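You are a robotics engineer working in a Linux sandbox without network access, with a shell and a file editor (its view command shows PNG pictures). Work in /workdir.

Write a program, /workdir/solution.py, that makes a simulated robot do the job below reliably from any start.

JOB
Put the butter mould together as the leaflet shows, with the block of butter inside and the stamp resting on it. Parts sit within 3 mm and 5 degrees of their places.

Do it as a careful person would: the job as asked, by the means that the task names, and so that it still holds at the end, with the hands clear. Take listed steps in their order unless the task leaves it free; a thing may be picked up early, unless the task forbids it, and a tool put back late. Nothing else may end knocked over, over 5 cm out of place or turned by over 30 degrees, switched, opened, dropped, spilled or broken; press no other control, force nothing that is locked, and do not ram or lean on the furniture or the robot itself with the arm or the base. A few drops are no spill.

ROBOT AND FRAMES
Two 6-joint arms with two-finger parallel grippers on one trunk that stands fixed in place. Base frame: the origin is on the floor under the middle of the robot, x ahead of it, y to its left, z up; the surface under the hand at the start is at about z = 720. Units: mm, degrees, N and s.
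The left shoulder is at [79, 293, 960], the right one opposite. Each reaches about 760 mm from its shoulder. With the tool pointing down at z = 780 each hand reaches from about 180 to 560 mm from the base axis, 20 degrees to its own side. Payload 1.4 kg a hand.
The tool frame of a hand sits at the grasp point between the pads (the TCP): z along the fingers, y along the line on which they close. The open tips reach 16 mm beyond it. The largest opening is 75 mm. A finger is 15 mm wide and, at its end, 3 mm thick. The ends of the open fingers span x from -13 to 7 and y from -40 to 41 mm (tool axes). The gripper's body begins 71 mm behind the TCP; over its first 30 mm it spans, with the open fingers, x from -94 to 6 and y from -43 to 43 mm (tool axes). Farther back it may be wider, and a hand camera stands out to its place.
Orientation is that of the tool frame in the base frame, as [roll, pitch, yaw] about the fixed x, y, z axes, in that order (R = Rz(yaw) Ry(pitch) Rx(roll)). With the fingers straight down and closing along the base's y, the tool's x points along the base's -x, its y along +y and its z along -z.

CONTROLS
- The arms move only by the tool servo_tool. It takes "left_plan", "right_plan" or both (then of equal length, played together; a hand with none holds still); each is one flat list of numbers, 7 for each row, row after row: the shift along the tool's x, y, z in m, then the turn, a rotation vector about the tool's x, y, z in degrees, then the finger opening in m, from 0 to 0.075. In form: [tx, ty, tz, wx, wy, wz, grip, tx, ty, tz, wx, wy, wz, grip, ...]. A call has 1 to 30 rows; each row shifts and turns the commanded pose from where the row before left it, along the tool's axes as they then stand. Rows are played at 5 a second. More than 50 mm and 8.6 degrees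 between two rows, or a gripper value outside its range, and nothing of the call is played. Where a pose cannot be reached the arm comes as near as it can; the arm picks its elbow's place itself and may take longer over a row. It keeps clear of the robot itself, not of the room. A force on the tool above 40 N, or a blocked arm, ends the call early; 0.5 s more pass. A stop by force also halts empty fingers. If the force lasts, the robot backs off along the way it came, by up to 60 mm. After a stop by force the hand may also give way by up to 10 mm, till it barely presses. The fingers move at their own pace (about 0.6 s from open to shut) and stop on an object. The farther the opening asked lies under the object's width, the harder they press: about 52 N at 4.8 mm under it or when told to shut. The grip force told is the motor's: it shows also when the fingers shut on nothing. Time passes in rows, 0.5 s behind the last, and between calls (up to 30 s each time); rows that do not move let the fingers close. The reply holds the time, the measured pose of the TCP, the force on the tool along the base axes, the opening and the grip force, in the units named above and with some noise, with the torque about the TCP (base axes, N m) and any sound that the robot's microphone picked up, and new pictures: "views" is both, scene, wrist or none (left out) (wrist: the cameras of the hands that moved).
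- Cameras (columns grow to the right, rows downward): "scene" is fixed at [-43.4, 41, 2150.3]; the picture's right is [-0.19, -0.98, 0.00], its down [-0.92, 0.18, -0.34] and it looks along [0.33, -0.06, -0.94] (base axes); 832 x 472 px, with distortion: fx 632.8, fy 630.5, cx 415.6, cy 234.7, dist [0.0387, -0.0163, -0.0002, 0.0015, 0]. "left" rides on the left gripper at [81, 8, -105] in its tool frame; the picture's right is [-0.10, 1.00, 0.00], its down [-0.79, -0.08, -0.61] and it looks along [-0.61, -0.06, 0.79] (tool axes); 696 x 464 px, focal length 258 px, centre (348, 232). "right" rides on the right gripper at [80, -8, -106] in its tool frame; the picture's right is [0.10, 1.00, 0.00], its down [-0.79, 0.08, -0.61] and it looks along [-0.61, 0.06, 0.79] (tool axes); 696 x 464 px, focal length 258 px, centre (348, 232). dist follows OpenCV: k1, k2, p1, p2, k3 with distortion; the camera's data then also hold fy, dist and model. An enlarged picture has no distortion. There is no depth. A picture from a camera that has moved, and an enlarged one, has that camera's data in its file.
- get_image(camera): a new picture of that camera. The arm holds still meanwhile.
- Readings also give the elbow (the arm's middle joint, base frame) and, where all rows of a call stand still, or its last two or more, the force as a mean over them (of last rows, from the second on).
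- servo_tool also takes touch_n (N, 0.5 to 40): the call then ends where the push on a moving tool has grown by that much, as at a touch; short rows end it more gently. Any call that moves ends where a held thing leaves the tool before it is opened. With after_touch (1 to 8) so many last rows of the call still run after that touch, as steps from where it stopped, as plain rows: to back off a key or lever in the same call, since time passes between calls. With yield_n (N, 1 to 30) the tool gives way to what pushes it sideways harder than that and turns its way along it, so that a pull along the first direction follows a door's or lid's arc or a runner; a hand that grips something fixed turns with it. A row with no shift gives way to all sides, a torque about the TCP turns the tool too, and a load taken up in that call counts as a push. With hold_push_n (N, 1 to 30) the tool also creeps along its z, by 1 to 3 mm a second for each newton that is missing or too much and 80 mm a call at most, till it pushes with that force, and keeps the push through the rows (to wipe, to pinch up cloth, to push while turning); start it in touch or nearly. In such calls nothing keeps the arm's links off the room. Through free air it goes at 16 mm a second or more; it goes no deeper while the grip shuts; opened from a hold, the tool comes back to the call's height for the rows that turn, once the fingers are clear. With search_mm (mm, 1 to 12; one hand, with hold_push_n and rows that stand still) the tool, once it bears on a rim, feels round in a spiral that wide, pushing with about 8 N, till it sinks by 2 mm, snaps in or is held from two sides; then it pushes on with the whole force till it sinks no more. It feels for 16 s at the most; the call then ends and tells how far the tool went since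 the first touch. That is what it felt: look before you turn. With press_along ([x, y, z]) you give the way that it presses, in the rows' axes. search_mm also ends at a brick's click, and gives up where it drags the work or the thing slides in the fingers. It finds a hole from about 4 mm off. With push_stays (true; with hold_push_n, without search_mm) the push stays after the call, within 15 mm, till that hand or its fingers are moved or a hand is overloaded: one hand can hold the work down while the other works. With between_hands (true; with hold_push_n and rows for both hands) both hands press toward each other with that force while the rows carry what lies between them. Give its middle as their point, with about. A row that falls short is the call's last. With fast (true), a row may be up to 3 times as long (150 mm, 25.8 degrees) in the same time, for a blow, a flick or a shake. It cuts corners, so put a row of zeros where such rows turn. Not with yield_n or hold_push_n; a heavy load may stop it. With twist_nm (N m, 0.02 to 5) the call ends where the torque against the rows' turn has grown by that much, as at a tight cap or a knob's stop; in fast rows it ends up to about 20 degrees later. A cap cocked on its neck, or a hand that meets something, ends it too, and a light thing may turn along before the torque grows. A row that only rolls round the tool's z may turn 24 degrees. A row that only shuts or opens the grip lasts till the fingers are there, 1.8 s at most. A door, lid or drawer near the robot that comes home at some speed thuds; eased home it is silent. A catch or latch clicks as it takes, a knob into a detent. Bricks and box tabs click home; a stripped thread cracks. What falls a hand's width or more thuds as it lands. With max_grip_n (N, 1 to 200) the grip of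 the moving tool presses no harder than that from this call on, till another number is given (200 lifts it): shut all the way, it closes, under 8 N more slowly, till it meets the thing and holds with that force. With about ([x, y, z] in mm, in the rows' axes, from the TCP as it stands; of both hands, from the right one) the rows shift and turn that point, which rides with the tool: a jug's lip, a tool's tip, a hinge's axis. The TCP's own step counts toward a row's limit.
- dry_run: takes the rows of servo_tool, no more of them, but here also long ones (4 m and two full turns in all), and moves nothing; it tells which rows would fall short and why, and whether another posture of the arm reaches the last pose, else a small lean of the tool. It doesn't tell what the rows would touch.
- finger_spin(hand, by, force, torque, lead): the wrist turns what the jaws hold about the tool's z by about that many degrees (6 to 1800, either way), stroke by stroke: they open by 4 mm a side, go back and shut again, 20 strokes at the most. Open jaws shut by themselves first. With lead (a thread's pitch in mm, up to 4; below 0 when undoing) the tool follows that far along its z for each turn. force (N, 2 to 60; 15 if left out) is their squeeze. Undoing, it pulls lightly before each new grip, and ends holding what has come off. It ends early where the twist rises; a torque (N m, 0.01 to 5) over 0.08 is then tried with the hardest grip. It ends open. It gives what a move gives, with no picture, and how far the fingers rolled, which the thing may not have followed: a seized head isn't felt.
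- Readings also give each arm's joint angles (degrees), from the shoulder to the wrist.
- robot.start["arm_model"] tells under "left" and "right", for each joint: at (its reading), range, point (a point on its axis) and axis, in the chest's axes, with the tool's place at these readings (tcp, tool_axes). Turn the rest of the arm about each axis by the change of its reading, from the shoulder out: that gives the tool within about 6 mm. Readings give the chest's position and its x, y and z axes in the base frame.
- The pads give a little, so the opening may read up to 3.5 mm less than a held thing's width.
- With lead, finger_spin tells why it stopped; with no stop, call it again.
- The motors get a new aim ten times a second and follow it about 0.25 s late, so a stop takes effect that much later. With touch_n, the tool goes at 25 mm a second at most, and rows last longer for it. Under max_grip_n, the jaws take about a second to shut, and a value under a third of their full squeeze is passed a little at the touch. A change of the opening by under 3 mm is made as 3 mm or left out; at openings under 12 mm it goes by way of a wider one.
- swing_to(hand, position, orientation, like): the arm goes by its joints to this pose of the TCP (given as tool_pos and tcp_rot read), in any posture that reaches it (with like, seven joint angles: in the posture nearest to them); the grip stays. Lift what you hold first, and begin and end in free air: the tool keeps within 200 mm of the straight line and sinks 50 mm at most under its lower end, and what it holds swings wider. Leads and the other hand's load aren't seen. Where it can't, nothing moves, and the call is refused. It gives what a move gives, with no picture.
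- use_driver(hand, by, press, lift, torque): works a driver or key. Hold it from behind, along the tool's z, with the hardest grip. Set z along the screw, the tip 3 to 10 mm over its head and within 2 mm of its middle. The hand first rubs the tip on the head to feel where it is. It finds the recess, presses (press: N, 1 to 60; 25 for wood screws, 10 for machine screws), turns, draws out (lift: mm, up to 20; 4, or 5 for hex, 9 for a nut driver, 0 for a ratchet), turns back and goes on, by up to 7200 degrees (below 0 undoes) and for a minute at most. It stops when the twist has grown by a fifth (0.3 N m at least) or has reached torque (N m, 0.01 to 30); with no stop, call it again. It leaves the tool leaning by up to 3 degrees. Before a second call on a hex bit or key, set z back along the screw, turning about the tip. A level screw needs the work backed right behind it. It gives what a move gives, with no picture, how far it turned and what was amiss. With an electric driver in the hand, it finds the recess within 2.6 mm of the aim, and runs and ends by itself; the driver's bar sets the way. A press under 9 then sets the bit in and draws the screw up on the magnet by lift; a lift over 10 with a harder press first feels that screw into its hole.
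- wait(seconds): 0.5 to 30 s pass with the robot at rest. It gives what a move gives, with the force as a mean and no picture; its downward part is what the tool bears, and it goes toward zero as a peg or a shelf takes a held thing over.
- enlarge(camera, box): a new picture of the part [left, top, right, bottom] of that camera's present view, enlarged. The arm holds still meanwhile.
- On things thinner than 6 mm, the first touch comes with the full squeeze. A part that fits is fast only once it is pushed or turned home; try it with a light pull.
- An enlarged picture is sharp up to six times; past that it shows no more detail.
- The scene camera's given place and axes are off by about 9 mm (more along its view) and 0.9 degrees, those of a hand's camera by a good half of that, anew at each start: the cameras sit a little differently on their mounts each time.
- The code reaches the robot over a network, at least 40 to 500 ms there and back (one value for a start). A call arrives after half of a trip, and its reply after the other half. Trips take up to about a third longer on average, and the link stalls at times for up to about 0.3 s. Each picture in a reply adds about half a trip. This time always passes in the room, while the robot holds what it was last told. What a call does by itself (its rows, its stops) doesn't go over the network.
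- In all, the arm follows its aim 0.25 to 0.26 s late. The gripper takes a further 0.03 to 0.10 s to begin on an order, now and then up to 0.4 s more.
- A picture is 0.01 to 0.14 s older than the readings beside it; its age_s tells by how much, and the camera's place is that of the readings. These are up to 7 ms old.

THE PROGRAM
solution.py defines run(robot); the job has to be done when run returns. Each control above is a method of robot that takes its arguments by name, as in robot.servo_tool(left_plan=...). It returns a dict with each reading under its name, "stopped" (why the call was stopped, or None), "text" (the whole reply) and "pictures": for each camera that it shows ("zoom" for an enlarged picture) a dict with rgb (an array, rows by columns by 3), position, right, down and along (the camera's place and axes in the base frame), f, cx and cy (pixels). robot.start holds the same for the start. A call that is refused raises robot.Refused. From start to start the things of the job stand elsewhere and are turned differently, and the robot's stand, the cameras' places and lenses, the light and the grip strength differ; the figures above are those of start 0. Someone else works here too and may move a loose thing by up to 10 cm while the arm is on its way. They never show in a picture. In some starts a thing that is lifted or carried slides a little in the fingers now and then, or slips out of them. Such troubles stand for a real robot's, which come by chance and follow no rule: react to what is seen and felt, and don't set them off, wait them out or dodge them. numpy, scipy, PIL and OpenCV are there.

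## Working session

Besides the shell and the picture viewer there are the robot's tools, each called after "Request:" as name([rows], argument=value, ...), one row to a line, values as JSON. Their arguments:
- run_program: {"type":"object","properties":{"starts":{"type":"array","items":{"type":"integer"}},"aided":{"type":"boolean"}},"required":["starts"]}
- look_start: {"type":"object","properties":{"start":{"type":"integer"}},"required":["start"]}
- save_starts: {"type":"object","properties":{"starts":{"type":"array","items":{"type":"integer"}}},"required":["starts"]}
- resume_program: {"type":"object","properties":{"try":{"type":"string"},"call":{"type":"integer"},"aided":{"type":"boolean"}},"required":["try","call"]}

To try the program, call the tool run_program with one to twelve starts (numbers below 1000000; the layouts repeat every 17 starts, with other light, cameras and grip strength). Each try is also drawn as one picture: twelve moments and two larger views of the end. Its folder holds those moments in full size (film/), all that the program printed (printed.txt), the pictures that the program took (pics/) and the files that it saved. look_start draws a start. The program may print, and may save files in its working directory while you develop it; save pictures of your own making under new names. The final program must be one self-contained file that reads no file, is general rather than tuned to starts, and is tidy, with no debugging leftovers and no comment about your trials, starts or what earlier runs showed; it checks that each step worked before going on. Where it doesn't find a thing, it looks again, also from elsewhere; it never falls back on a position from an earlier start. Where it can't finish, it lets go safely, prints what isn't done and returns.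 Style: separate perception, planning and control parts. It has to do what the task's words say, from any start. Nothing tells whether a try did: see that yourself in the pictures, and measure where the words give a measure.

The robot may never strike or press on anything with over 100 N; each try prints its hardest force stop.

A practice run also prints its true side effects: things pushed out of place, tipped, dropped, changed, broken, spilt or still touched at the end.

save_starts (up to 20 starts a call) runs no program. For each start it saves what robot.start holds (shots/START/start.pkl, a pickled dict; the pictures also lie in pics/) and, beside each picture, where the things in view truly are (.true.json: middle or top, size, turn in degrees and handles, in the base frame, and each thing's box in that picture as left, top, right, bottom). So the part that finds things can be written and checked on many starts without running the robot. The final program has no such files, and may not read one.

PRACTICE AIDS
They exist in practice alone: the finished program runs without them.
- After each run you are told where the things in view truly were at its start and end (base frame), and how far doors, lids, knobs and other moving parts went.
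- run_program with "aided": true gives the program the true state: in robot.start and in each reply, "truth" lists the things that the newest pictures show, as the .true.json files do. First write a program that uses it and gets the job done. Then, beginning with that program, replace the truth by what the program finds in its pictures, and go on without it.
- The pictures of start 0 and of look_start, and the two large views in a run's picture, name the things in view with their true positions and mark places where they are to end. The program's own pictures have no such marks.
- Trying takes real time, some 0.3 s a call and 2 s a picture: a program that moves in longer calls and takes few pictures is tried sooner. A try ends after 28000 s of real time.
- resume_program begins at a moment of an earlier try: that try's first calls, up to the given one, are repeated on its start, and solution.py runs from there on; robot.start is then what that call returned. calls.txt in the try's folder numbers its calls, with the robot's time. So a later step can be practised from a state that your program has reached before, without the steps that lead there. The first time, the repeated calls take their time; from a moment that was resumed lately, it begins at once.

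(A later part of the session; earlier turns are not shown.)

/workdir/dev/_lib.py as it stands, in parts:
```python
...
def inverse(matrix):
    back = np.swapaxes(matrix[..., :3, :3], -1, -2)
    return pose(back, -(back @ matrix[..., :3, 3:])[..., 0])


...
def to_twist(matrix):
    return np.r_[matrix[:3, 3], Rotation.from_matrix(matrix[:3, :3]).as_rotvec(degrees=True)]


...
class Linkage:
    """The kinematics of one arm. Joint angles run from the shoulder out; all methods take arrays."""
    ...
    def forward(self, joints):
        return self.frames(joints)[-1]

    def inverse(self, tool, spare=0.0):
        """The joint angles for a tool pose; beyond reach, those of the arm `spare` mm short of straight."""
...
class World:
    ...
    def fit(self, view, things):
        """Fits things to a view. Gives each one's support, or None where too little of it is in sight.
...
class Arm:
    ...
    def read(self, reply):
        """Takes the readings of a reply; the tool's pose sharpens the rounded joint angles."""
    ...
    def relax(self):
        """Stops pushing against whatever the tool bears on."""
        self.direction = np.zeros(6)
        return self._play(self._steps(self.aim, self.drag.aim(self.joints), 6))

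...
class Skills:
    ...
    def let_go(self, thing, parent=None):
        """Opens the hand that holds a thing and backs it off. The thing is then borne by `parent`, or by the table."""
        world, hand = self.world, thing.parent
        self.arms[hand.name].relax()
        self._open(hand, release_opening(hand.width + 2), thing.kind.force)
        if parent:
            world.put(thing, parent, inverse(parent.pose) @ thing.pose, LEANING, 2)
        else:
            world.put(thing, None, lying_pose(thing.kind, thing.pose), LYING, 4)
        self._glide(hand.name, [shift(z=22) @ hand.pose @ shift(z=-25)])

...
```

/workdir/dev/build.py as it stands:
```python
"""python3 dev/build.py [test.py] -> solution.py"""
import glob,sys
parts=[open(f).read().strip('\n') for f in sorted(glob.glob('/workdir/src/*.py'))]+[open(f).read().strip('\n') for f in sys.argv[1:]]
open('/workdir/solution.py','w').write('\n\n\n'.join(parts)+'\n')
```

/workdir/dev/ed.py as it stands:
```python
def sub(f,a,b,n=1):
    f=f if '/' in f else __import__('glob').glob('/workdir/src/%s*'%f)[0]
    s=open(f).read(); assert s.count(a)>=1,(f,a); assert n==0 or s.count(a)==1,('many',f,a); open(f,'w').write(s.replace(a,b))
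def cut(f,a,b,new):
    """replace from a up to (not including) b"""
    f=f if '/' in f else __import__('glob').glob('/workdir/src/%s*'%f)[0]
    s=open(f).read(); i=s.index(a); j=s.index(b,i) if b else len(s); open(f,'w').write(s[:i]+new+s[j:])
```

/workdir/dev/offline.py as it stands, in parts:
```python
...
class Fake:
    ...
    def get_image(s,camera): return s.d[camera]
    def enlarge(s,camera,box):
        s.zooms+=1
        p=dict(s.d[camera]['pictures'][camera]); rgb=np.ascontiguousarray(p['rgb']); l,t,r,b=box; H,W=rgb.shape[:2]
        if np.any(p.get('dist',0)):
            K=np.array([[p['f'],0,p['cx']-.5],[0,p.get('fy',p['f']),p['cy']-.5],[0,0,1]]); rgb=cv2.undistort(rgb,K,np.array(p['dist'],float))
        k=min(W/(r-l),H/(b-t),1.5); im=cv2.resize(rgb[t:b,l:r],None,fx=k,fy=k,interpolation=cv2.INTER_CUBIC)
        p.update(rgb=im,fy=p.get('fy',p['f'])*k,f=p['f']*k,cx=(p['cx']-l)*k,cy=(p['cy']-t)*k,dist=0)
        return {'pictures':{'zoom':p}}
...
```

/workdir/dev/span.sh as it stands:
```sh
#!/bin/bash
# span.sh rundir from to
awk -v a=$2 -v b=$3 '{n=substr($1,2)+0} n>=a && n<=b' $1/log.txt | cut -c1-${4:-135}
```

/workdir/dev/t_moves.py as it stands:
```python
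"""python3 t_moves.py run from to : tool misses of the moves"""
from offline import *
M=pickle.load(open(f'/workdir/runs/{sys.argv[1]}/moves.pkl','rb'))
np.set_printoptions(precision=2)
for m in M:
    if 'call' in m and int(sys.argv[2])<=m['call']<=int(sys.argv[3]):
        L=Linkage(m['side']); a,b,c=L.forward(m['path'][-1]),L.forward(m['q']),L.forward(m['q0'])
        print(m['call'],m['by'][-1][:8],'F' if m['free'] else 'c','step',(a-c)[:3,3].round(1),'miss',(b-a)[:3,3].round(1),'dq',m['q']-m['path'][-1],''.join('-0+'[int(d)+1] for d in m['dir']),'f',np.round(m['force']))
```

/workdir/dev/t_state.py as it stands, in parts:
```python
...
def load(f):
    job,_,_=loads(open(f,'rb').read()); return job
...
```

View /tmp/m.png

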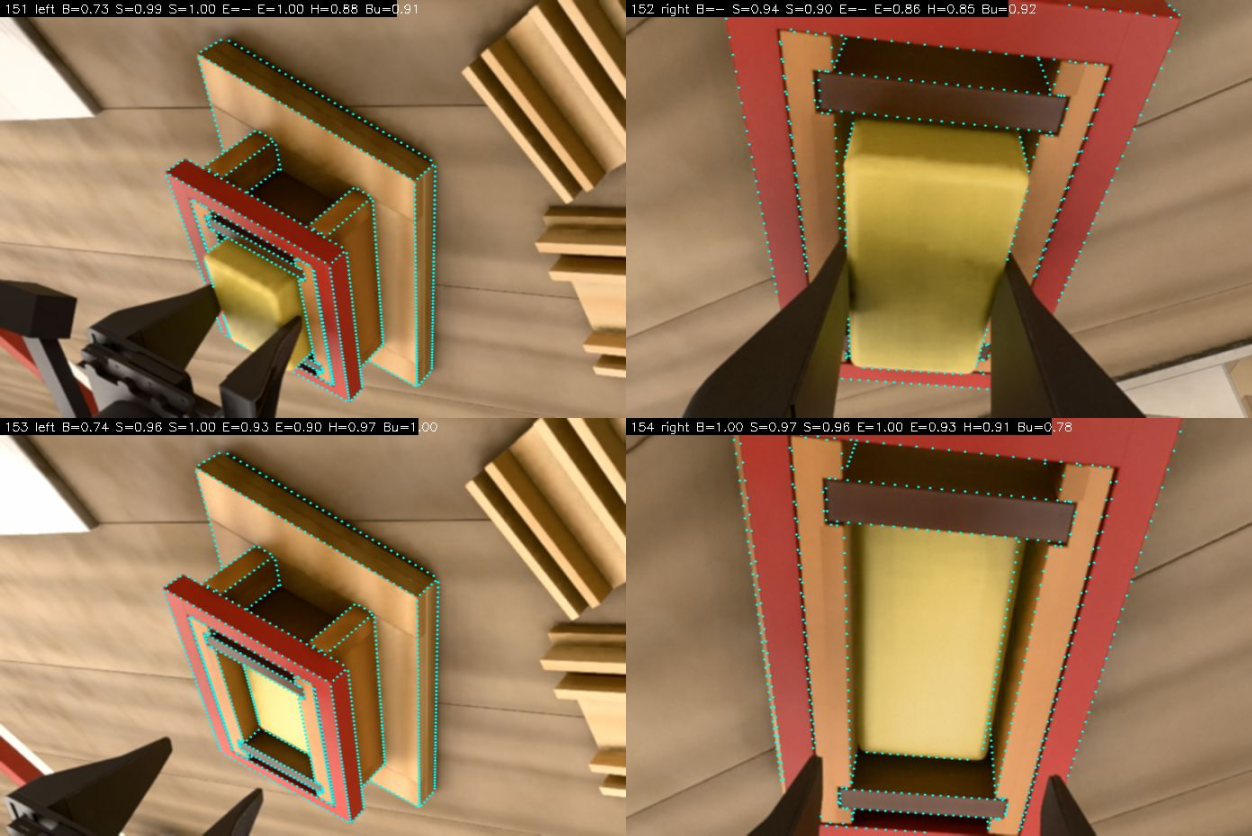

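```bash
cd /workdir/dev && python3 t_moves.py 049_start219 355 370 | cut -c1-220; echo; python3 t_moves.py 049_start221 320 330 | cut -c1-220; echo; python3 t_moves.py 049_start220 293 301 | cut -c1-220; sed -n 362,372p ../runs/049_start219/calls.txt | cut -c1-400; cat harness.py | head -150
```

```text
355 _settle F step [ -1.4  -1.7 -12.8] miss [-0.4  1.  -0.7] dq [ 0.1  -0.06  0.27 -0.28 -0.08 -0.03] --+--- f [ 2.  2. -1.]
356 _settle F step [ 0.5 -1.  10.7] miss [ 3.3  3.1 12.2] dq [ 0.05  0.31 -3.4   2.13 -0.23 -0.07] ---+-- f [-0. -0. -2.]
357 _settle F step [ -3.4  -3.1 -22.2] miss [-0.7 -0.1 -4.2] dq [ 0.09 -0.23  1.38 -1.18  0.16 -0.03] --+-+- f [ 5.  2. -2.]
360 _settle F step [ 1.4 -0.9  4.6] miss [-0.8  0.5 -2. ] dq [ 0.08  0.33 -0.17  0.1  -0.03 -0.01] --+-+- f [ 4.  3. -2.]
361 _settle F step [ 0.9 -0.4 12. ] miss [3.1 2.  2.7] dq [ 0.08  0.67 -1.92  0.71  0.16 -0.11] ---++- f [ 1. -0. -2.]
362 _settle F step [ -3.2  -2.  -12.7] miss [-1.5  0.5 -4.2] dq [ 0.07 -0.1   1.15 -0.93 -0.19 -0.08] --+--- f [ 4.  2. -2.]
363 _settle F step [ 1.6 -0.4 14.2] miss [1.5 1.1 2. ] dq [ 0.06  0.23 -0.92  0.37  0.08 -0.11] ---++- f [ 0.  1. -4.]
364 _settle F step [ -1.6  -1.1 -12. ] miss [-0.2  0.3  0.5] dq [ 0.1  -0.35  0.54 -0.4   0.15 -0.08] --+-+- f [ 4.  2. -2.]
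369 _glide c step [-2.7  2.4 46.7] miss [ 2.7  0.1 -0.3] dq [-0.17  0.1  -0.14 -0.45 -0.05  0.19] ++-+0+ f [-4. -2. -1.]

320 _settle F step [ 1.7  0.2 -3.6] miss [-2.6 -0.3 -7.2] dq [ 0.08  0.7   0.47 -0.43 -0.21  0.13] -++--- f [-1. -0. -1.]
321 _settle F step [ 2.6  0.3 17.2] miss [-1.3 -1.   1. ] dq [ 0.02 -0.6   0.88 -0.29  0.1   0.1 ] ---++- f [-1.  0. -3.]
322 _settle F step [  1.3   1.  -11. ] miss [-1.3 -0.5 -4.2] dq [ 0.08  0.52  0.03 -0.03  0.11  0.13] -++-+- f [-0.  0. -1.]
323 _settle F step [ 1.3  0.5 14.2] miss [-1.4 -0.5 -0.7] dq [ 0.07  0.18 -0.15  0.41  0.07  0.13] ---++- f [-0. -0. -3.]
324 _settle F step [ 1.4  0.5 -9.4] miss [ 0.1  0.9 -0.8] dq [ 0.13  0.17 -0.16 -0.06  0.15  0.1 ] -++-+- f [ 0. -0. -1.]
329 _glide c step [ 0.  -0.1 47. ] miss [0.3 0.5 5.6] dq [ 0.05  0.03 -1.36  1.22  0.08 -0.01] 0--+00 f [ 1.  2. -1.]

293 _settle F step [-1.1 -0.5 -3.2] miss [-0.1 -1.4 -2.1] dq [-0.12 -0.17  0.81 -0.65  0.07  0.02] -++--+ f [-0.  0. -1.]
294 _settle F step [ 0.1  1.5 12.1] miss [-0.3 -0.2 -0.7] dq [ 0.01  0.18 -0.18  0.21  0.06  0.05] +--+-+ f [-1.  0. -3.]
295 _settle F step [ 0.3  0.2 -9.3] miss [-0.3  0.1 -0.5] dq [ 0.04 -0.16  0.43 -0.34  0.04  0.05] +++--+ f [ 0.  0. -1.]
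300 _glide c step [-3.5  2.2 46.5] miss [ 2.9 -0.8  6.1] dq [-0.26 -0.32 -0.77  0.37 -0.06 -0.15] +--+0+ f [ 0. -0. -1.]
362 624.2 s servo_tool
363 626.0 s servo_tool
364 628.0 s servo_tool
365 628.1 s enlarge
366 628.4 s enlarge
367 629.9 s servo_tool
368 631.2 s servo_tool
369 634.4 s servo_tool
370 634.5 s enlarge
371 634.9 s enlarge
372 636.7 s servo_tool
import pickle,time,os,traceback
np.set_printoptions(precision=1,suppress=True,linewidth=200)
LOG=open('log.txt','w',buffering=1); COUNT=[0]; CALLS=[0]; STATE={'t':0,'truth':{}}
def log(*a): print('[%d %.0fs]'%(CALLS[0],STATE['t']),*a,file=LOG)
NAMES={'base':'butter mould base','side board':'grooved side board','end board':'dark end board','hoop':'mould hoop','butter':'block of cold butter','stamp':'butter stamp','slab':'butter slab','long rack':'long board rack','short rack':'short board rack'}
SHORT={'base':'B','side board':'S','end board':'E','hoop':'H','butter':'Bu','stamp':'St','slab':'Sl','long rack':'LR','short rack':'SR','leaflet':'Lf'}
class Spy:
    def __init__(s,r): s._r=r; s.start=r.start; s.Refused=r.Refused
    def __getattr__(s,n):
        f=getattr(s._r,n)
        def g(**k):
            if CALLS[0]>=globals().get('MAXCALLS',700): raise Enough()
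            CALLS[0]+=1; out=f(**k); STATE['t']=out.get('time_s',STATE['t'])
            if out.get('truth'): new={t['name'] for t in out['truth']}; STATE['truth']=list(out['truth'])+[t for t in STATE['truth'] if t['name'] not in new]
            if out.get('stopped') or any('out of reach' in x for x in out): log('STOP',n,out.get('stopped'),[(x,out[x]) for x in out if 'reach' in x])
            snd=[(x,out[x]) for x in out if 'sound' in x or 'heard' in x or 'micro' in x]
            if snd: log('SOUND',snd)
            return out
        return g
def truth_error(w,th):
    T=[t for t in STATE['truth'] if t['name']==NAMES.get(th.name)]; B=[t for t in STATE['truth'] if t['name']==NAMES['base']]
    if not T: return ''
    mid=lambda x:apply(x.pose,(x.shape.corners.min(0)+x.shape.corners.max(0))/2)
    c=mid(th); t=min(T,key=lambda t:np.linalg.norm(c-t['centre'])); e=c-t['centre']
    if B and th is not w.base and not w.base.lost and np.linalg.norm(c-mid(w.base))<170: return '<%.0f,%.0f,%.0f>'%tuple(e-(mid(w.base)-B[0]['centre']))
    return '(%.0f,%.0f,%.0f)'%tuple(e)
def overlay(world,view,bodies,text):
    im=np.clip(view.image,0,255).astype(np.uint8)[...,::-1].copy(); bodies=[b for b in bodies if not b.root.lost]
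    if bodies:
        for u in EdgeSamples(world.belief,view,bodies,world.occluders(view.camera)).pixel: cv2.circle(im,tuple(np.int32(u*16)),12,(255,255,0),-1,cv2.LINE_AA,4)
    cv2.rectangle(im,(0,0),(8*len(text),18),(0,0,0),-1); cv2.putText(im,text,(4,14),0,0.45,(255,255,255),1)
    cv2.imwrite('ov_%03d.jpg'%COUNT[0],im,[cv2.IMWRITE_JPEG_QUALITY,80])
def wrap(cls,name,before=None,after=None):
    f=getattr(cls,name)
    def g(self,*a,**k):
        if before: before(self,*a,**k)
        try: r=f(self,*a,**k)
        except Mishap as e:
            if not getattr(e,'logged',0): e.logged=1; log('MISHAP',e,'in',name)
            raise
        if after: after(self,r,*a,**k)
        return r
    setattr(cls,name,g)
import io,zlib,base64
def known_objects():
    table={}
    for n,v in list(globals().items()):
        if isinstance(v,type) and v.__module__==World.__module__ or n in('Carry','Holds'): table['c:'+n]=v
        if isinstance(v,Kind):
            table['k:'+v.name]=v; table['s:'+v.name]=v.shape
            if v.fit:
                for i,seat in enumerate(v.fit.seats):
                    for j,p in enumerate(seat): table['p:%s:%d:%d'%(v.name,i,j)]=p
    return table
def dumps(obj,keep=None):
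    ids={id(v):k for k,v in known_objects().items()}
    class P(pickle.Pickler):
        def persistent_id(s,o):
            if isinstance(o,Spy): return 'robot'
            if isinstance(o,np.ndarray) and o.ndim==3 and o.size>200000:
                return ('img',cv2.imencode('.png',np.clip(o+.5,0,255).astype(np.uint8))[1].tobytes()) if any(o is k for k in (keep if isinstance(keep,list) else [keep])) else 'none'
            return ids.get(id(o))
    b=io.BytesIO(); P(b,4).dump(obj); return zlib.compress(b.getvalue(),1)
def loads(data,robot=None):
    table=dict(known_objects(),robot=robot,none=None)
    class U(pickle.Unpickler):
        def persistent_load(s,k): return cv2.imdecode(np.frombuffer(k[1],np.uint8),1).astype(np.float32) if isinstance(k,tuple) else table[k]
    return U(io.BytesIO(zlib.decompress(data))).load()
DUMPS=[0]
def before_fit(self,view,bodies): STATE['before']=self.belief.save()
def after_fit(self,sup,view,bodies):
    if globals().get('DUMPALL') or DUMPS[0]<30 and any(v is not None and v<0.68 and (b.seat is None or v<0.5) for b,v in sup.items()):
        DUMPS[0]+=1; now=self.belief.save(); self.belief.restore(STATE['before'])
        open('fit_%03d.pkl'%(COUNT[0]+1),'wb').write(dumps((self,view,bodies,STATE['truth']),view.image)); self.belief.restore(now)
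    COUNT[0]+=1; s=' '.join('%s=%s'%(SHORT[b.name],'-' if v is None else '%.2f'%v) for b,v in sup.items())
    overlay(self,view,bodies,f'{COUNT[0]} {view.camera} {s}')
    log('   look',COUNT[0],view.camera[0],s,' '.join(SHORT[b.name]+truth_error(self,b) for b in (bodies[:1]+bodies[1:][-1:]) if truth_error(self,b)))
wrap(World,'fit',before=before_fit,after=after_fit)
wrap(World,'find',after=lambda s,r,th,*a:log(' find',th.name,r,th.pose[:3,3] if r else '','%.0f tilt %.0f'%(heading(th.pose),tilt(th.pose)) if r else '',truth_error(s,th) if r else ''))
wrap(World,'colour_views',after=lambda s,r,c:STATE.update(pics=r))
def after_survey(self,r):
    log(' pail',[f[0][:2,3] for f in self.fixtures])
    for p in STATE['pics']: COUNT[0]+=1; overlay(self,p.view,self.known(),f'{COUNT[0]} survey {p.view.camera}')
    log(' survey',COUNT[0],'lost',[t.name for t in self.lost()])
wrap(World,'survey',after=after_survey)
wrap(World,'_check_grooves',before=lambda s,v,b:STATE.update(votes=b.groove_votes,ev=groove_evidence(v,b.pose,s.occluders(v.camera,[b]))),after=lambda s,r,v,b:b.seat is None and log('     grooves',v.camera[0],s.things.index(b),'%.1f %+.1f'%(STATE['votes'],STATE['ev'])))
wrap(World,'calibrate',after=lambda s,r,v:log('calibrate',v.camera,r))
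def show(c):
    if c is None or c.thing is None: return str(c and 'NO WAY')
    return '%s %s cost %.1f %s %s'%(c.thing.name,c.side,c.cost,'' if c.taken is None else to_twist(c.taken@DOWN),'SEAT %s'%c.seat[:2,3] if c.seat is not None else '%s %s %s %s'%('SHOVE' if c.held is None else 'TABLE',c.place[:2,3],offset(c.place,c.thing.pose),'xyz'[np.abs(c.place[2,:3]).argmax()]))+(' THEN '+show(c.sequel) if c.sequel else '')
wrap(Planner,'next_carry',after=lambda s,r:log('=== PLAN',show(r)))
wrap(Planner,'onward',after=lambda s,r,*a,**k:log('=== ONWARD',show(r)))
wrap(Skills,'take',after=lambda s,r,c:log(' taken, width',s.held_width,'N',s.arms[c.side].reply[c.side+'_grasp_force'],'in hand',to_twist(c.held@c.thing.link.value)))
def rel(s,r,side,part,seat): log('  REL',to_twist(inverse(seat)@inverse(s.world.base.pose)@part.pose),'base',s.world.base.pose[:2,3],'%.1f'%heading(s.world.base.pose))
wrap(Skills,'_see_mould',after=rel)
for n in ('_land','_feel_along','let_go','_check_seated','rise','deliver','_centre'): wrap(Skills,n,before=lambda s,*a,n=n,**k:log(' >',n))
wrap(Skills,'_push_home',after=lambda s,r,*a:log(' > push_home',r))
wrap(Skills,'_check_seated',after=lambda s,r,p,*a:log(' SEATED',p.name))
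wrap(Skills,'travel'); wrap(Job,'_advance',before=lambda s:open('state_%03d.pkl'%CALLS[0],'wb').write(dumps((s,CALLS[0],COUNT[0]))))
MOVES=[]
def before_follow(s,path,speed=30.0,free=True,**k): MOVES.append(dict(side=s.side,path=np.array(path),speed=speed,free=free,q0=s.joints.copy(),aim0=s.aim.copy(),droop=s.drag.state.T.ravel().copy(),dir0=s.direction.copy()))
def after_follow(s,r,*a,**k): MOVES[-1].update(call=CALLS[0],q=s.joints.copy(),aim=s.aim.copy(),dir=s.direction.copy(),done=r,force=s.reply[s.side+'_contact_force'],torque=s.reply[s.side+'_ft_torque'],width=s.width,by=[f.name for f in traceback.extract_stack() if f.name not in('g','_follow','after_follow')][-2:])
wrap(Arm,'follow',before=before_follow,after=after_follow)
def before_find(self,thing,pictures,*a):
    STATE['trials']=[]
    if thing.handled and len(pictures)>1 and STATE.setdefault('finds',0)<14:
        STATE['finds']+=1; open('find_%03d.pkl'%CALLS[0],'wb').write(dumps((self,thing,[p.view for p in pictures],STATE['truth']),[p.view.image for p in pictures]))
wrap(World,'find',before=before_find,after=lambda s,r,th,*a:th.handled and log('     ratings',' '.join(STATE['trials'])))
wrap(World,'_try_place',after=lambda s,r,th,src,pl,fr,p:STATE['trials'].append('%s%s%.0f'%('T' if fr[3]==2 else '',src.view.camera[0],100*r)))
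class Enough(BaseException): pass
_run=run
def run(robot):
    t=time.time()
    try:
        if 'RESUME' in globals():
            job,CALLS[0],COUNT[0]=loads(base64.b64decode(RESUME),Spy(robot)); job.mishaps.clear(); job.world.__dict__.setdefault('fixtures',[]); job.run()
        else: _run(Spy(robot))
    except Enough: print('ENOUGH')
    except Exception: log(traceback.format_exc()); print('CRASH',traceback.format_exc()[-600:])
    try:
        B=[t for t in STATE['truth'] if t['name']==NAMES['base']][0]; F=inverse(shift(*B['centre'][:2])@turn('z',B['yaw']))
        log('FINAL',*['%s%s%.0f'%(SHORT[k],apply(F,t['centre']),(t['yaw']-B['yaw']+90)%360-90) for k in ('side board','end board','hoop','butter','stamp') for t in STATE['truth'] if t['name']==NAMES[k]])
    except Exception: pass
    pickle.dump(MOVES,open('moves.pkl','wb')); log('END real %.0f s cpu %.0f s'%(time.time()-t,time.process_time()))
```

```bash
cd /workdir && grep -h FINAL runs/04[0-7]*/log.txt | cut -c1-230 | tail -30; python3 -c "
import json,glob
f=glob.glob('shots/20/pics/*.true.json')[0]; print(open(f).read()[:700])"
```

```text
[200 444s] FINAL S[ -0.6 -33.1 767. ]180 S[232.5 -67.3 726. ]161 E[126.1 176.5 758. ]215 E[175.5 210.6 758. ]215 H[-180.3 -177.7  728. ]113 Bu[ -3.9 121.9 743. ]-1 St[-408.3 -179.6  749. ]5
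[159 255s] FINAL S[ -0.6 -33.1 767. ]180 S[ 294.8 -104.1  726. ]160 E[126.1 176.5 758. ]215 E[175.5 210.6 758. ]215 H[-180.3 -177.7  728. ]113 Bu[ -3.9 121.9 743. ]-1 St[-408.3 -179.6  749. ]5
[260 580s] FINAL S[  0.3 -32.7 767. ]180 S[ -4.8  42.7 796. ]0 E[127. 177. 758.]215 E[176.4 211.  758. ]215 H[-179.4 -177.3  728. ]113 Bu[ -3.  122.3 743. ]-1 St[-407.3 -179.2  749. ]5
[220 376s] FINAL S[ -0.7  33.1 767. ]0 S[ -1.3 -33.  767. ]180 E[-201.8   67.2  758. ]-20 E[-53.1   0.7 772. ]0 H[306.3 323.4 728. ]-15 Bu[145.4 201.3 753. ]255 St[463.5 192.1 749. ]-19
[436 742s] FINAL S[ -0.6  34.1 767. ]0 S[ -0.3 -33.1 767. ]180 E[ 52.1  -0.6 772. ]0 E[-53.1  -0.3 772. ]0 H[ -1.    0.1 794. ]0 Bu[ -2.1  -0.9 765. ]0 St[ -1.1  -0.9 817. ]0
[800 1774s] FINAL S[ -0.4  33.5 767. ]0 S[  0.1 -32.6 767. ]180 E[ 52.2   1.2 772. ]0 E[-52.5  -0.2 772. ]0 H[ -1.3   0.6 794. ]180 Bu[  1.3  -0.6 765. ]180 St[  5.1  10.1 832. ]3
[522 992s] FINAL S[ -0.2  34.2 767. ]0 S[  0.1 -33.2 767. ]180 E[ 52.3   0.4 772. ]0 E[-52.5   0.6 772. ]180 H[ -1.1   0.9 794. ]0 Bu[  1.    0.1 765. ]1 St[ -0.  -0. 817.]0
[578 1053s] FINAL S[ -0.2  34.2 767. ]0 S[  0.1 -33.2 767. ]180 E[-51.6   1.7 772. ]179 E[ 52.3   0.4 772. ]0 H[ -0.1   1.  794. ]180 Bu[ -1.2   1.9 765. ]179 St[  0.1  -1.  817. ]180
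[549 967s] FINAL S[  0.2 -33.5 767. ]180 S[  0.8  33.4 767. ]0 E[-52.  -1. 772.]0 E[ 52.8  -0.2 772. ]0 H[  0.   0. 794.]0 Bu[  0.   0. 765.]180 St[  1.   -0.2 817. ]0
[648 1296s] FINAL S[  1.  -33.6 767. ]180 S[  0.4  33.3 767. ]0 E[ 53.5  -0.7 772. ]1 E[-51.1  -1.3 772. ]1 H[  1.4  -0.3 794. ]180 Bu[  1.7   1.1 765. ]0 St[  0.3   1.4 817. ]1
[613 1158s] FINAL S[  0.6  33.2 767. ]0 S[  0.4 -33.4 767. ]180 E[-51.3   1.2 772. ]0 E[ 52.6   0.7 772. ]0 H[  1.   -0.1 794. ]0 Bu[  1.   -0.1 765. ]180 St[  1.8  -1.3 817. ]180
[585 1104s] FINAL S[ -0.3  33.1 767. ]0 S[ -0.6 -34.1 767. ]180 E[-53.   -1.7 772. ]180 E[ 52.2  -0.4 772. ]0 H[  0.1  -1.  794. ]180 Bu[  1.    0.1 765. ]180 St[ -0.1   1.  817. ]0
[443 786s] FINAL S[  0.3  33.5 767. ]0 S[ -0.3 -33.5 767. ]180 E[ 51.9   0.8 772. ]0 E[-51.4   0.5 772. ]0 H[  0.9   0.4 794. ]180 Bu[  0.  -0. 765.]181 St[  1.3  -0.5 817. ]0
[509 1149s] FINAL S[423.5  73.5 755. ]-54 S[364.5  29.4 755. ]126 E[363.1  93.8 752. ]-54 E[425.7   9.6 752. ]-54 H[396.1  52.7 782. ]126 Bu[445.9  51.6 813. ]158 St[534.3 119.  749. ]-46
[558 1018s] FINAL S[ -0.1  32.6 767. ]0 S[ -0.6 -33.8 767. ]180 E[-52.2  -1.2 772. ]0 E[ 51.9  -1.  772. ]0 H[ -1.   -0.3 794. ]0 Bu[  1.6  -1.6 765. ]180 St[  1.    0.3 817. ]0
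[685 1167s] FINAL S[  0.2  34.1 767. ]0 S[  0.7 -33.  767. ]180 E[-52.1   0.3 772. ]180 E[ 52.    0.7 772. ]180 H[  0.   0. 794.]0 Bu[ -1.   -0.1 765. ]180 St[ -1.1   0.9 817. ]0Traceback (most recent call last):
  File "<string>", line 3, in <module>
    f=glob.glob('shots/20/pics/*.true.json')[0]; print(open(f).read()[:700])
      ~~~~~~~~~~~~~~~~~~~~~~~~~~~~~~~~~~~~~~^^^
IndexError: list index out of range
```

```bash
cd /workdir/dev && cat > /tmp/rel.py <<'E'
from offline import *
import glob,re
np.set_printoptions(precision=1,suppress=True)
for d in sorted(glob.glob('/workdir/runs/04[89]_*')):
    try: M=pickle.load(open(d+'/moves.pkl','rb')); L=open(d+'/log.txt').read().split('\n')
    except: continue
    for i,l in enumerate(L):
        if 'SEATED butter' in l:
            j=max(k for k in range(i) if '> let_go' in L[k]); c=int(L[j].split()[0][1:])
            k=next(k for k,m in enumerate(M) if m.get('call',0)>c)
            a,b=M[k-1],M[k]; Lk=Linkage(b['side']); A,B=Lk.forward(a['q']),Lk.forward(b['q0'])
            f=lambda s: np.array(re.search(r'REL \[(.*?)\]',s).group(1).split(),float)
            r0=f([x for x in L[:j] if 'REL' in x][-1]); r1=f([x for x in L[:i] if 'REL' in x][-1])
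            print(d[-12:],'tool move (tool axes)',to_twist(inverse(A)@B),'world',(B-A)[:3,3],'butter',(r1-r0)[:2],'F',np.round(a['force']), b['width'])
E
cp /tmp/rel.py t_rel.py; python3 t_rel.py
```

```text
048_start200 tool move (tool axes) [ 0.8  0.1 -0.8 -0.   0.1  0.2] world [-0.2 -0.7  0.8] butter [-0.2 -0.5] F [-0. -1. -2.] 58.1
048_start201 tool move (tool axes) [-1.8 -1.2 -3.3  0.3 -0.1 -0.2] world [1.3 0.6 3.7] butter [-0.9  0.7] F [-5. -3. -2.] 57.8
048_start202 tool move (tool axes) [ 0.1  2.1 -0.5 -0.5 -0.1  0. ] world [0.8 1.9 0.5] butter [ 2.4 -0.1] F [-1.  0. -1.] 48.4
048_start203 tool move (tool axes) [-0.8 -0.1 -0.2 -0.1  0.   0.1] world [ 0.6 -0.4  0.4] butter [-0.1 -0.3] F [ 2.  0. -2.] 58.0
048_start204 tool move (tool axes) [ 0.6  0.9 -0.8  0.  -0.1 -0.1] world [-0.5  0.9  0.8] butter [ 0.  -0.4] F [ 1. -1. -1.] 58.2
048_start205 tool move (tool axes) [-0.9 -0.6 -0.4  0.1 -0.3 -0. ] world [0.6 0.7 0.6] butter [ 0.5 -0.1] F [ 1. -0. -1.] 58.1
048_start206 tool move (tool axes) [-3.7 -1.2  0.6  0.3 -0.5 -0.6] world [2.  1.9 2.8] butter [-0.2 -0.5] F [-2. -0. -1.] 58.0
048_start207 tool move (tool axes) [-2.7  1.1 -0.  -0.1 -0.4  0.4] world [1.4 0.9 2.3] butter [ 0.8 -0.3] F [-2. -2. -1.] 58.0
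048_start208 tool move (tool axes) [-0.2 -0.1  0.3 -0.1 -0.   0.2] world [ 0.3 -0.1 -0.2] butter [ 0.5 -0.1] F [-0.  1. -0.] 48.4
048_start209 tool move (tool axes) [-0.  -0.6 -0.6  0.  -0.2  0.1] world [-0.  -0.6  0.6] butter [-0.4  0. ] F [ 0. -0. -0.] 58.1
048_start210 tool move (tool axes) [ 1.  -1.2 -1.8  0.3  0.3  0.1] world [0.7 1.  2.1] butter [ 0.5 -0.7] F [-1. -1. -1.] 58.0
048_start211 tool move (tool axes) [-1.8 -0.9 -0.1 -0.1 -0.1  0.3] world [ 1.7 -0.8  0.6] butter [ 0.8 -0.3] F [ 0.  0. -1.] 57.9
049_start200 tool move (tool axes) [-0.4 -0.9 -1.1 -0.  -0.1  0.1] world [ 0.6 -0.7  1.1] butter [0.  0.2] F [ 0. -1.  0.] 58.1
049_start212 tool move (tool axes) [-0.7 -0.3 -0.3 -0.1 -0.1  0.1] world [ 0.5 -0.3  0.6] butter [0.  0.2] F [ 0. -0. -1.] 58.0
049_start213 tool move (tool axes) [-0.4 -0.  -0.7  0.1  0.  -0.1] world [-0.   0.4  0.7] butter [ 0.6 -0.2] F [-0.  1. -1.] 57.8
049_start214 tool move (tool axes) [-2.5 -0.2 -2.2  0.2 -0.4 -0.1] world [1.3 1.6 2.6] butter [-0.8  0.1] F [ 1.  1. -1.] 58.0
049_start216 tool move (tool axes) [-1.4  0.2 -0.8  0.1 -0.1 -0.1] world [-0.1  1.4  0.8] butter [ 0.1 -0.3] F [-0.  1. -2.] 58.1
049_start218 tool move (tool axes) [-1.   0.5 -0.7  0.1 -0.  -0.1] world [-0.1  0.9  0.9] butter [ 0.  -0.2] F [ 0. -1. -1.] 57.8
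049_start219 tool move (tool axes) [ 1.6  0.4  1.1 -0.   0.2 -0.1] world [-1.1  1.  -1.3] butter [1.2 2.8] F [ 4.  2. -2.] 57.8
049_start220 tool move (tool axes) [-1.2 -0.6  0.2  0.1 -0.1  0.1] world [ 0.8 -1.2  0. ] butter [0.2 0.1] F [ 0.  0. -1.] 58.1
049_start221 tool move (tool axes) [ 0.6  1.2 -0.9 -0.2  0.   0. ] world [-0.4  1.3  0.9] butter [ 0.8 -2.2] F [ 0. -0. -1.] 58.3
049_start223 tool move (tool axes) [-1.1 -0.7 -0.8 -0.  -0.2 -0.1] world [ 0.6 -0.3  1.4] butter [-0.4 -0.4] F [1. 0. 0.] 57.8
049_start234 tool move (tool axes) [ 0.7 -0.5 -0.7  0.1  0.1  0.1] world [ 0.5 -0.8  0.7] butter [ 0.1 -0.3] F [ 0. -1. -1.] 58.1
```

```bash
cd /workdir && cat > solution.py <<'E'
import numpy as np, cv2
def run(robot):
    def row(w,n=3,z=0,**k): 
        r=robot.servo_tool(right_plan=[0,0,z,0,0,0,w]*n,**k); print(r['right_tool_pos'],r['right_grip_width'],r['stopped']); return r
    def tr():
        r=robot.get_image(camera='right')
        print([(t['name'],t['centre'],t.get('yaw')) for t in r['truth'] if 'butter' in t['name'] or 'hoop' in t['name']])
    tr()
    row(0.058,max_grip_n=200)
    tr()
    robot.enlarge(camera='right',box=[200,150,500,350])
E
```

```text
(no output)
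```

Request:
resume_program(try="049_start219", call=366, aided=true)

```text
start 219: the program ran to its end; ended at 630 s after 4 calls; force stops 0; side effects: none; picture: runs/050_start219/film.png
truly, at the start (base frame, mm): butter mould base middle [498.0, -53.0, 731.0], turned 150.0 degrees; grooved side board middle [554.0, 213.0, 763.0], turned -85.0 degrees; dark end board middle [392.0, 172.0, 758.0], turned -62.0 degrees; grooved side board middle [474.0, 207.0, 763.0], turned -85.0 degrees; dark end board middle [363.0, 225.0, 758.0], turned -62.0 degrees; mould hoop middle [614.0, -381.0, 728.0], turned -151.0 degrees; block of cold butter middle [439.0, -275.0, 750.0], turned 71.0 degrees; butter stamp middle [432.0, -431.0, 749.0], turned -18.0 degrees; butter slab middle [370.0, -298.0, 725.0], turned -86.0 degrees; short board rack middle [377.0, 198.0, 732.0], turned 28.0 degrees; long board rack middle [514.0, 210.0, 732.0], turned -85.0 degrees
truly, at the end (base frame, mm): butter mould base middle [496.0, -52.0, 731.0], turned 150.0 degrees; grooved side board middle [479.0, -81.0, 767.0], turned 150.0 degrees; dark end board middle [541.0, -78.0, 772.0], turned -30.0 degrees; grooved side board middle [512.0, -23.0, 767.0], turned -30.0 degrees; dark end board middle [450.0, -26.0, 772.0], turned -30.0 degrees; mould hoop middle [496.0, -53.0, 794.0], turned -30.0 degrees; block of cold butter middle [495.0, -51.0, 765.0], turned -30.0 degrees; butter stamp middle [368.0, -429.0, 749.0], turned -18.0 degrees; long board rack middle [512.0, 210.0, 732.0], turned -85.0 degrees; short board rack middle [380.0, 194.0, 732.0], turned 28.0 degrees; butter slab middle [370.0, -298.0, 725.0], turned -86.0 degrees; butter mould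 leaflet middle [827.0, -25.0, 853.0], turned -82.0 degrees
[('butter mould base', [496.0, -52.0, 731.0], 150.0), ('mould hoop', [496.0, -53.0, 794.0], -30.0), ('block of cold butter', [494.0, -51.0, 798.0], -30.0), ('butter stamp', [368.0, -429.0, 749.0], -18.0), ('butter slab', [370.0, -298.0, 725.0], -86.0), ('butter mould leaflet', [827.0, -25.0, 853.0], -82.0)]
[493.3, -49.2, 823.3] 57.8 None
[('butter mould base', [496.0, -52.0, 731.0], 150.0), ('mould hoop', [496.0, -53.0, 794.0], -30.0), ('block of cold butter', [495.0, -51.0, 765.0], -30.0), ('butter stamp', [368.0, -429.0, 749.0], -18.0), ('butter slab', [370.0, -298.0, 725.0], -86.0), ('butter mould leaflet', [827.0, -25.0, 853.0], -82.0)]
```

Request:
resume_program(try="049_start219", call=367, aided=true)

```text
start 219: the program ran to its end; ended at 632 s after 4 calls; force stops 0; side effects: bm side1 is still touched; picture: runs/051_start219/film.png
truly, at the start (base frame, mm): butter mould base middle [498.0, -53.0, 731.0], turned 150.0 degrees; grooved side board middle [554.0, 213.0, 763.0], turned -85.0 degrees; dark end board middle [392.0, 172.0, 758.0], turned -62.0 degrees; grooved side board middle [474.0, 207.0, 763.0], turned -85.0 degrees; dark end board middle [363.0, 225.0, 758.0], turned -62.0 degrees; mould hoop middle [614.0, -381.0, 728.0], turned -151.0 degrees; block of cold butter middle [439.0, -275.0, 750.0], turned 71.0 degrees; butter stamp middle [432.0, -431.0, 749.0], turned -18.0 degrees; butter slab middle [370.0, -298.0, 725.0], turned -86.0 degrees; short board rack middle [377.0, 198.0, 732.0], turned 28.0 degrees; long board rack middle [514.0, 210.0, 732.0], turned -85.0 degrees
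truly, at the end (base frame, mm): butter mould base middle [496.0, -52.0, 731.0], turned 150.0 degrees; grooved side board middle [479.0, -80.0, 767.0], turned 150.0 degrees; dark end board middle [541.0, -77.0, 772.0], turned -30.0 degrees; grooved side board middle [513.0, -22.0, 767.0], turned -30.0 degrees; dark end board middle [451.0, -25.0, 772.0], turned -30.0 degrees; mould hoop middle [497.0, -51.0, 794.0], turned -30.0 degrees; block of cold butter middle [493.0, -52.0, 765.0], turned -30.0 degrees; butter stamp middle [368.0, -429.0, 749.0], turned -18.0 degrees; long board rack middle [512.0, 210.0, 732.0], turned -85.0 degrees; short board rack middle [380.0, 194.0, 732.0], turned 28.0 degrees; butter slab middle [370.0, -298.0, 725.0], turned -86.0 degrees; butter mould leaflet middle [827.0, -25.0, 853.0], turned -82.0 degrees
[('butter mould base', [496.0, -52.0, 731.0], 150.0), ('mould hoop', [496.0, -53.0, 794.0], -30.0), ('block of cold butter', [493.0, -52.0, 796.0], -30.0), ('butter stamp', [368.0, -429.0, 749.0], -18.0), ('butter slab', [370.0, -298.0, 725.0], -86.0), ('butter mould leaflet', [827.0, -25.0, 853.0], -82.0)]
[490.7, -49.2, 820.5] 57.8 None
[('butter mould base', [496.0, -52.0, 731.0], 150.0), ('mould hoop', [497.0, -51.0, 794.0], -30.0), ('block of cold butter', [493.0, -52.0, 765.0], -30.0), ('butter stamp', [368.0, -429.0, 749.0], -18.0), ('butter slab', [370.0, -298.0, 725.0], -86.0), ('butter mould leaflet', [827.0, -25.0, 853.0], -82.0)]
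```

```bash
cd /workdir && sh dev/span.sh runs/048_start202 270 325 | grep -v look; cd dev; python3 t_moves.py 048_start202 285 322 | cut -c1-200
```

```text
[273 480s]   REL [-0.5 -0.7 57.3  0.1  0.2 -0.1] base [499.7 -48.5] 149.7
[273 480s]  > _feel_along
[276 483s]   REL [ 0.7  1.4 48.8  0.1  0.2  0.1] base [499.7 -48.5] 149.8
[276 483s]  > _feel_along
[279 486s]   REL [ 1.9  1.3 37.9  0.4  0.   0.5] base [499.7 -48.5] 149.8
[279 486s]  > _feel_along
[282 489s]   REL [ 2.6  3.1 30.6  0.8 -0.3  0.4] base [499.6 -48.5] 149.8
[282 489s]  > push_home True
[282 489s]  > _centre
[293 509s]   REL [-1.4 -0.5 34.1 -0.2  0.2 -0.1] base [499.6 -48.4] 149.7
[304 530s]   REL [-0.2  2.4 32.3  0.2 -0.1 -0.1] base [499.6 -48.5] 149.7
[315 551s]   REL [-2.4  2.2 26.8  0.4  0.6 -0.3] base [499.6 -48.5] 149.7
[315 551s]  > push_home True
[315 551s]  > let_go
[322 568s]  > _check_seated
[324 568s]   REL [-0.   2.1 -0.2  0.1 -0.  -0.2] base [499.6 -48.5] 149.7
[324 568s]  SEATED butter
[324 568s] === PLAN stamp right cost 0.4 [  4.9  -0.   52.6  31.3  -0.  177.3] SEAT [0. 0.]
285 _settle c step [  0.3  -1.2 -13.7] miss [-0.8  0.4 -1.9] dq [ 0.12  0.1   0.25 -0.21  0.08 -0.08] -++--+ f [ 0.  1. -0.]
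286 _settle F step [ 0.4 -0.7 11.9] miss [-0.3  0.2 -1.6] dq [ 0.04  0.27 -0.16  0.02 -0.01 -0.16] ---+-+ f [-0.  0. -3.]
287 _settle c step [ 0.3 -0.2 -8.4] miss [0.6 0.2 0.6] dq [-0.01 -0.45  0.73 -0.69 -0.   -0.08] -++--+ f [ 0. -1. -1.]
288 _settle F step [-1.7 -0.4  9.4] miss [ 1.8 -0.1  0.5] dq [-0.09  0.06 -0.23 -0.16  0.01 -0.13] ---+-+ f [ 0.  2. -3.]
289 _settle c step [ -1.8   0.1 -10.5] miss [-2.   1.8 -1.9] dq [ 0.31 -0.6   1.59 -1.19  0.05 -0.02] +++--+ f [ 1. -0. -1.]
290 _settle F step [ 2.8 -2.7 11.9] miss [0.  0.6 0.5] dq [ 0.08 -0.07  0.01 -0.04  0.1   0.09] -+-+-+ f [-4. -2. -3.]
291 _settle c step [ -0.   -0.6 -10.5] miss [0.3 0.1 1. ] dq [ 0.02 -0.39  0.51 -0.4   0.08  0.09] -++--+ f [-0.  0. -1.]
294 _settle c step [-1.2  0.3  0. ] miss [-3.   0.7 -3.2] dq [ 0.21 -0.11  0.95 -0.43 -0.06 -0.01] +++--+ f [-0. -0.  0.]
295 _settle F step [ 4.7 -1.  13.2] miss [0.3 0.2 1.9] dq [ 0.01 -0.06 -0.31  0.28  0.02  0.11] -+-+-+ f [-5. -2. -2.]
296 _settle c step [ -0.3  -0.2 -11.9] miss [0.8 0.6 1.7] dq [ 0.02 -0.14 -0.13  0.01  0.04  0.11] -++--+ f [ 1.  0. -2.]
297 _settle F step [-2.1 -0.7  8.3] miss [ 0.6 -0.3 -0.6] dq [-0.07  0.49 -0.8   0.5   0.01  0.07] ---+-+ f [ 0.  1. -2.]
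298 _settle c step [-0.6  0.3 -9.4] miss [-0.9  2.6  0.1] dq [ 0.29 -0.43  0.81 -0.72 -0.04  0.16] +++--+ f [ 0.  0. -0.]
299 _settle F step [ 1.1 -3.7  9.9] miss [-0.6 -0.4 -3. ] dq [-0.01  0.08  0.54 -0.43  0.    0.01] -+-+-- f [-4. -3. -2.]
300 _settle c step [ 0.6  0.4 -7. ] miss [ 0.6  0.4 -0.5] dq [ 0.   -0.24  0.57 -0.64 -0.01  0.08] -++--- f [ 0. -0. -0.]
301 _settle F step [-1.2  0.1 10.5] miss [-2.6  1.  -5.9] dq [ 0.24  0.19  0.97 -0.73 -0.03 -0.09] ++-+-- f [-4. -3. -2.]
302 _settle c step [ 2.6 -1.  -4.1] miss [-0.7 -0.8 -1.4] dq [-0.06 -0.13  0.56 -0.32 -0.08 -0.22] -++--- f [ 0.  1. -0.]
305 _settle c step [0.9 2.1 0.6] miss [-2.4  0.4 -2.2] dq [ 0.2  -0.28  1.02 -0.52  0.08 -0.13] +++--- f [ 1.  0. -0.]
306 _settle F step [ 3.7 -0.5 12.2] miss [ 0.8 -0.8  1. ] dq [-0.09 -0.25  0.24 -0.2   0.1  -0.02] -+-+-- f [-3. -2. -2.]
307 _settle c step [ -0.9   0.8 -11. ] miss [-1.6  2.   0.7] dq [ 0.32 -0.53  0.84 -0.51  0.1  -0.02] +++--- f [ 0. -0. -1.]
308 _settle F step [ 1.7 -2.9  9.2] miss [-0.1 -0.1 -1.9] dq [ 0.02  0.33 -0.2   0.08  0.06  0.06] -+-+-- f [-3. -2. -2.]
309 _settle c step [ 0.1  0.1 -8.1] miss [-3.3 -1.6 -2.5] dq [ 0.02 -0.04  0.66  0.18  0.02  0.05] -++--- f [1. 1. 1.]
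310 _settle F step [ 4.6  3.1 12.5] miss [-0.6 -1.7 -0.2] dq [-0.13 -0.39  0.79 -0.3  -0.   -0.06] -+-+-- f [-5. -2. -2.]
311 _settle c step [ 0.6  1.6 -9.8] miss [-2.3  1.2 -1.3] dq [ 0.25 -0.3   0.87 -0.43  0.   -0.02] +++--- f [ 0.  0. -0.]
312 _settle F step [ 2.2 -2.  11.3] miss [-1.2 -1.1 -4.2] dq [-0.04  0.24  0.5  -0.27  0.03  0.05] -+-+-- f [-4. -3. -2.]
313 _settle c step [ 1.1  1.1 -5.8] miss [-2.6 -1.7 -4.5] dq [-0.02 -0.1   1.21 -0.52  0.02  0.07] -++--- f [-1.  0. -1.]
320 _glide c step [0. 0. 4.] miss [-0.1  0.4 -0.4] dq [ 0.04  0.23 -0.35  0.22 -0.03  0.03] 00-+00 f [-0. -1. -0.]
322 _glide c step [-3.5  2.1 46.7] miss [0.5 1.1 1.3] dq [ 0.07 -0.28  0.23 -0.29 -0.02  0.22] ++-+0+ f [-3. -2. -0.]
```

```bash
cd /workdir/dev && python3 - <<'E'
from ed import *
sub('80','''        self.arms[hand.name].relax()
''','''        if not (parent and thing.kind.fit.drop):
            self.arms[hand.name].relax()
''')
E
cd /workdir && python3 dev/build.py && python3 -c "import solution" && wc solution.py
```

```text
  2594  15643 136795 solution.py
```

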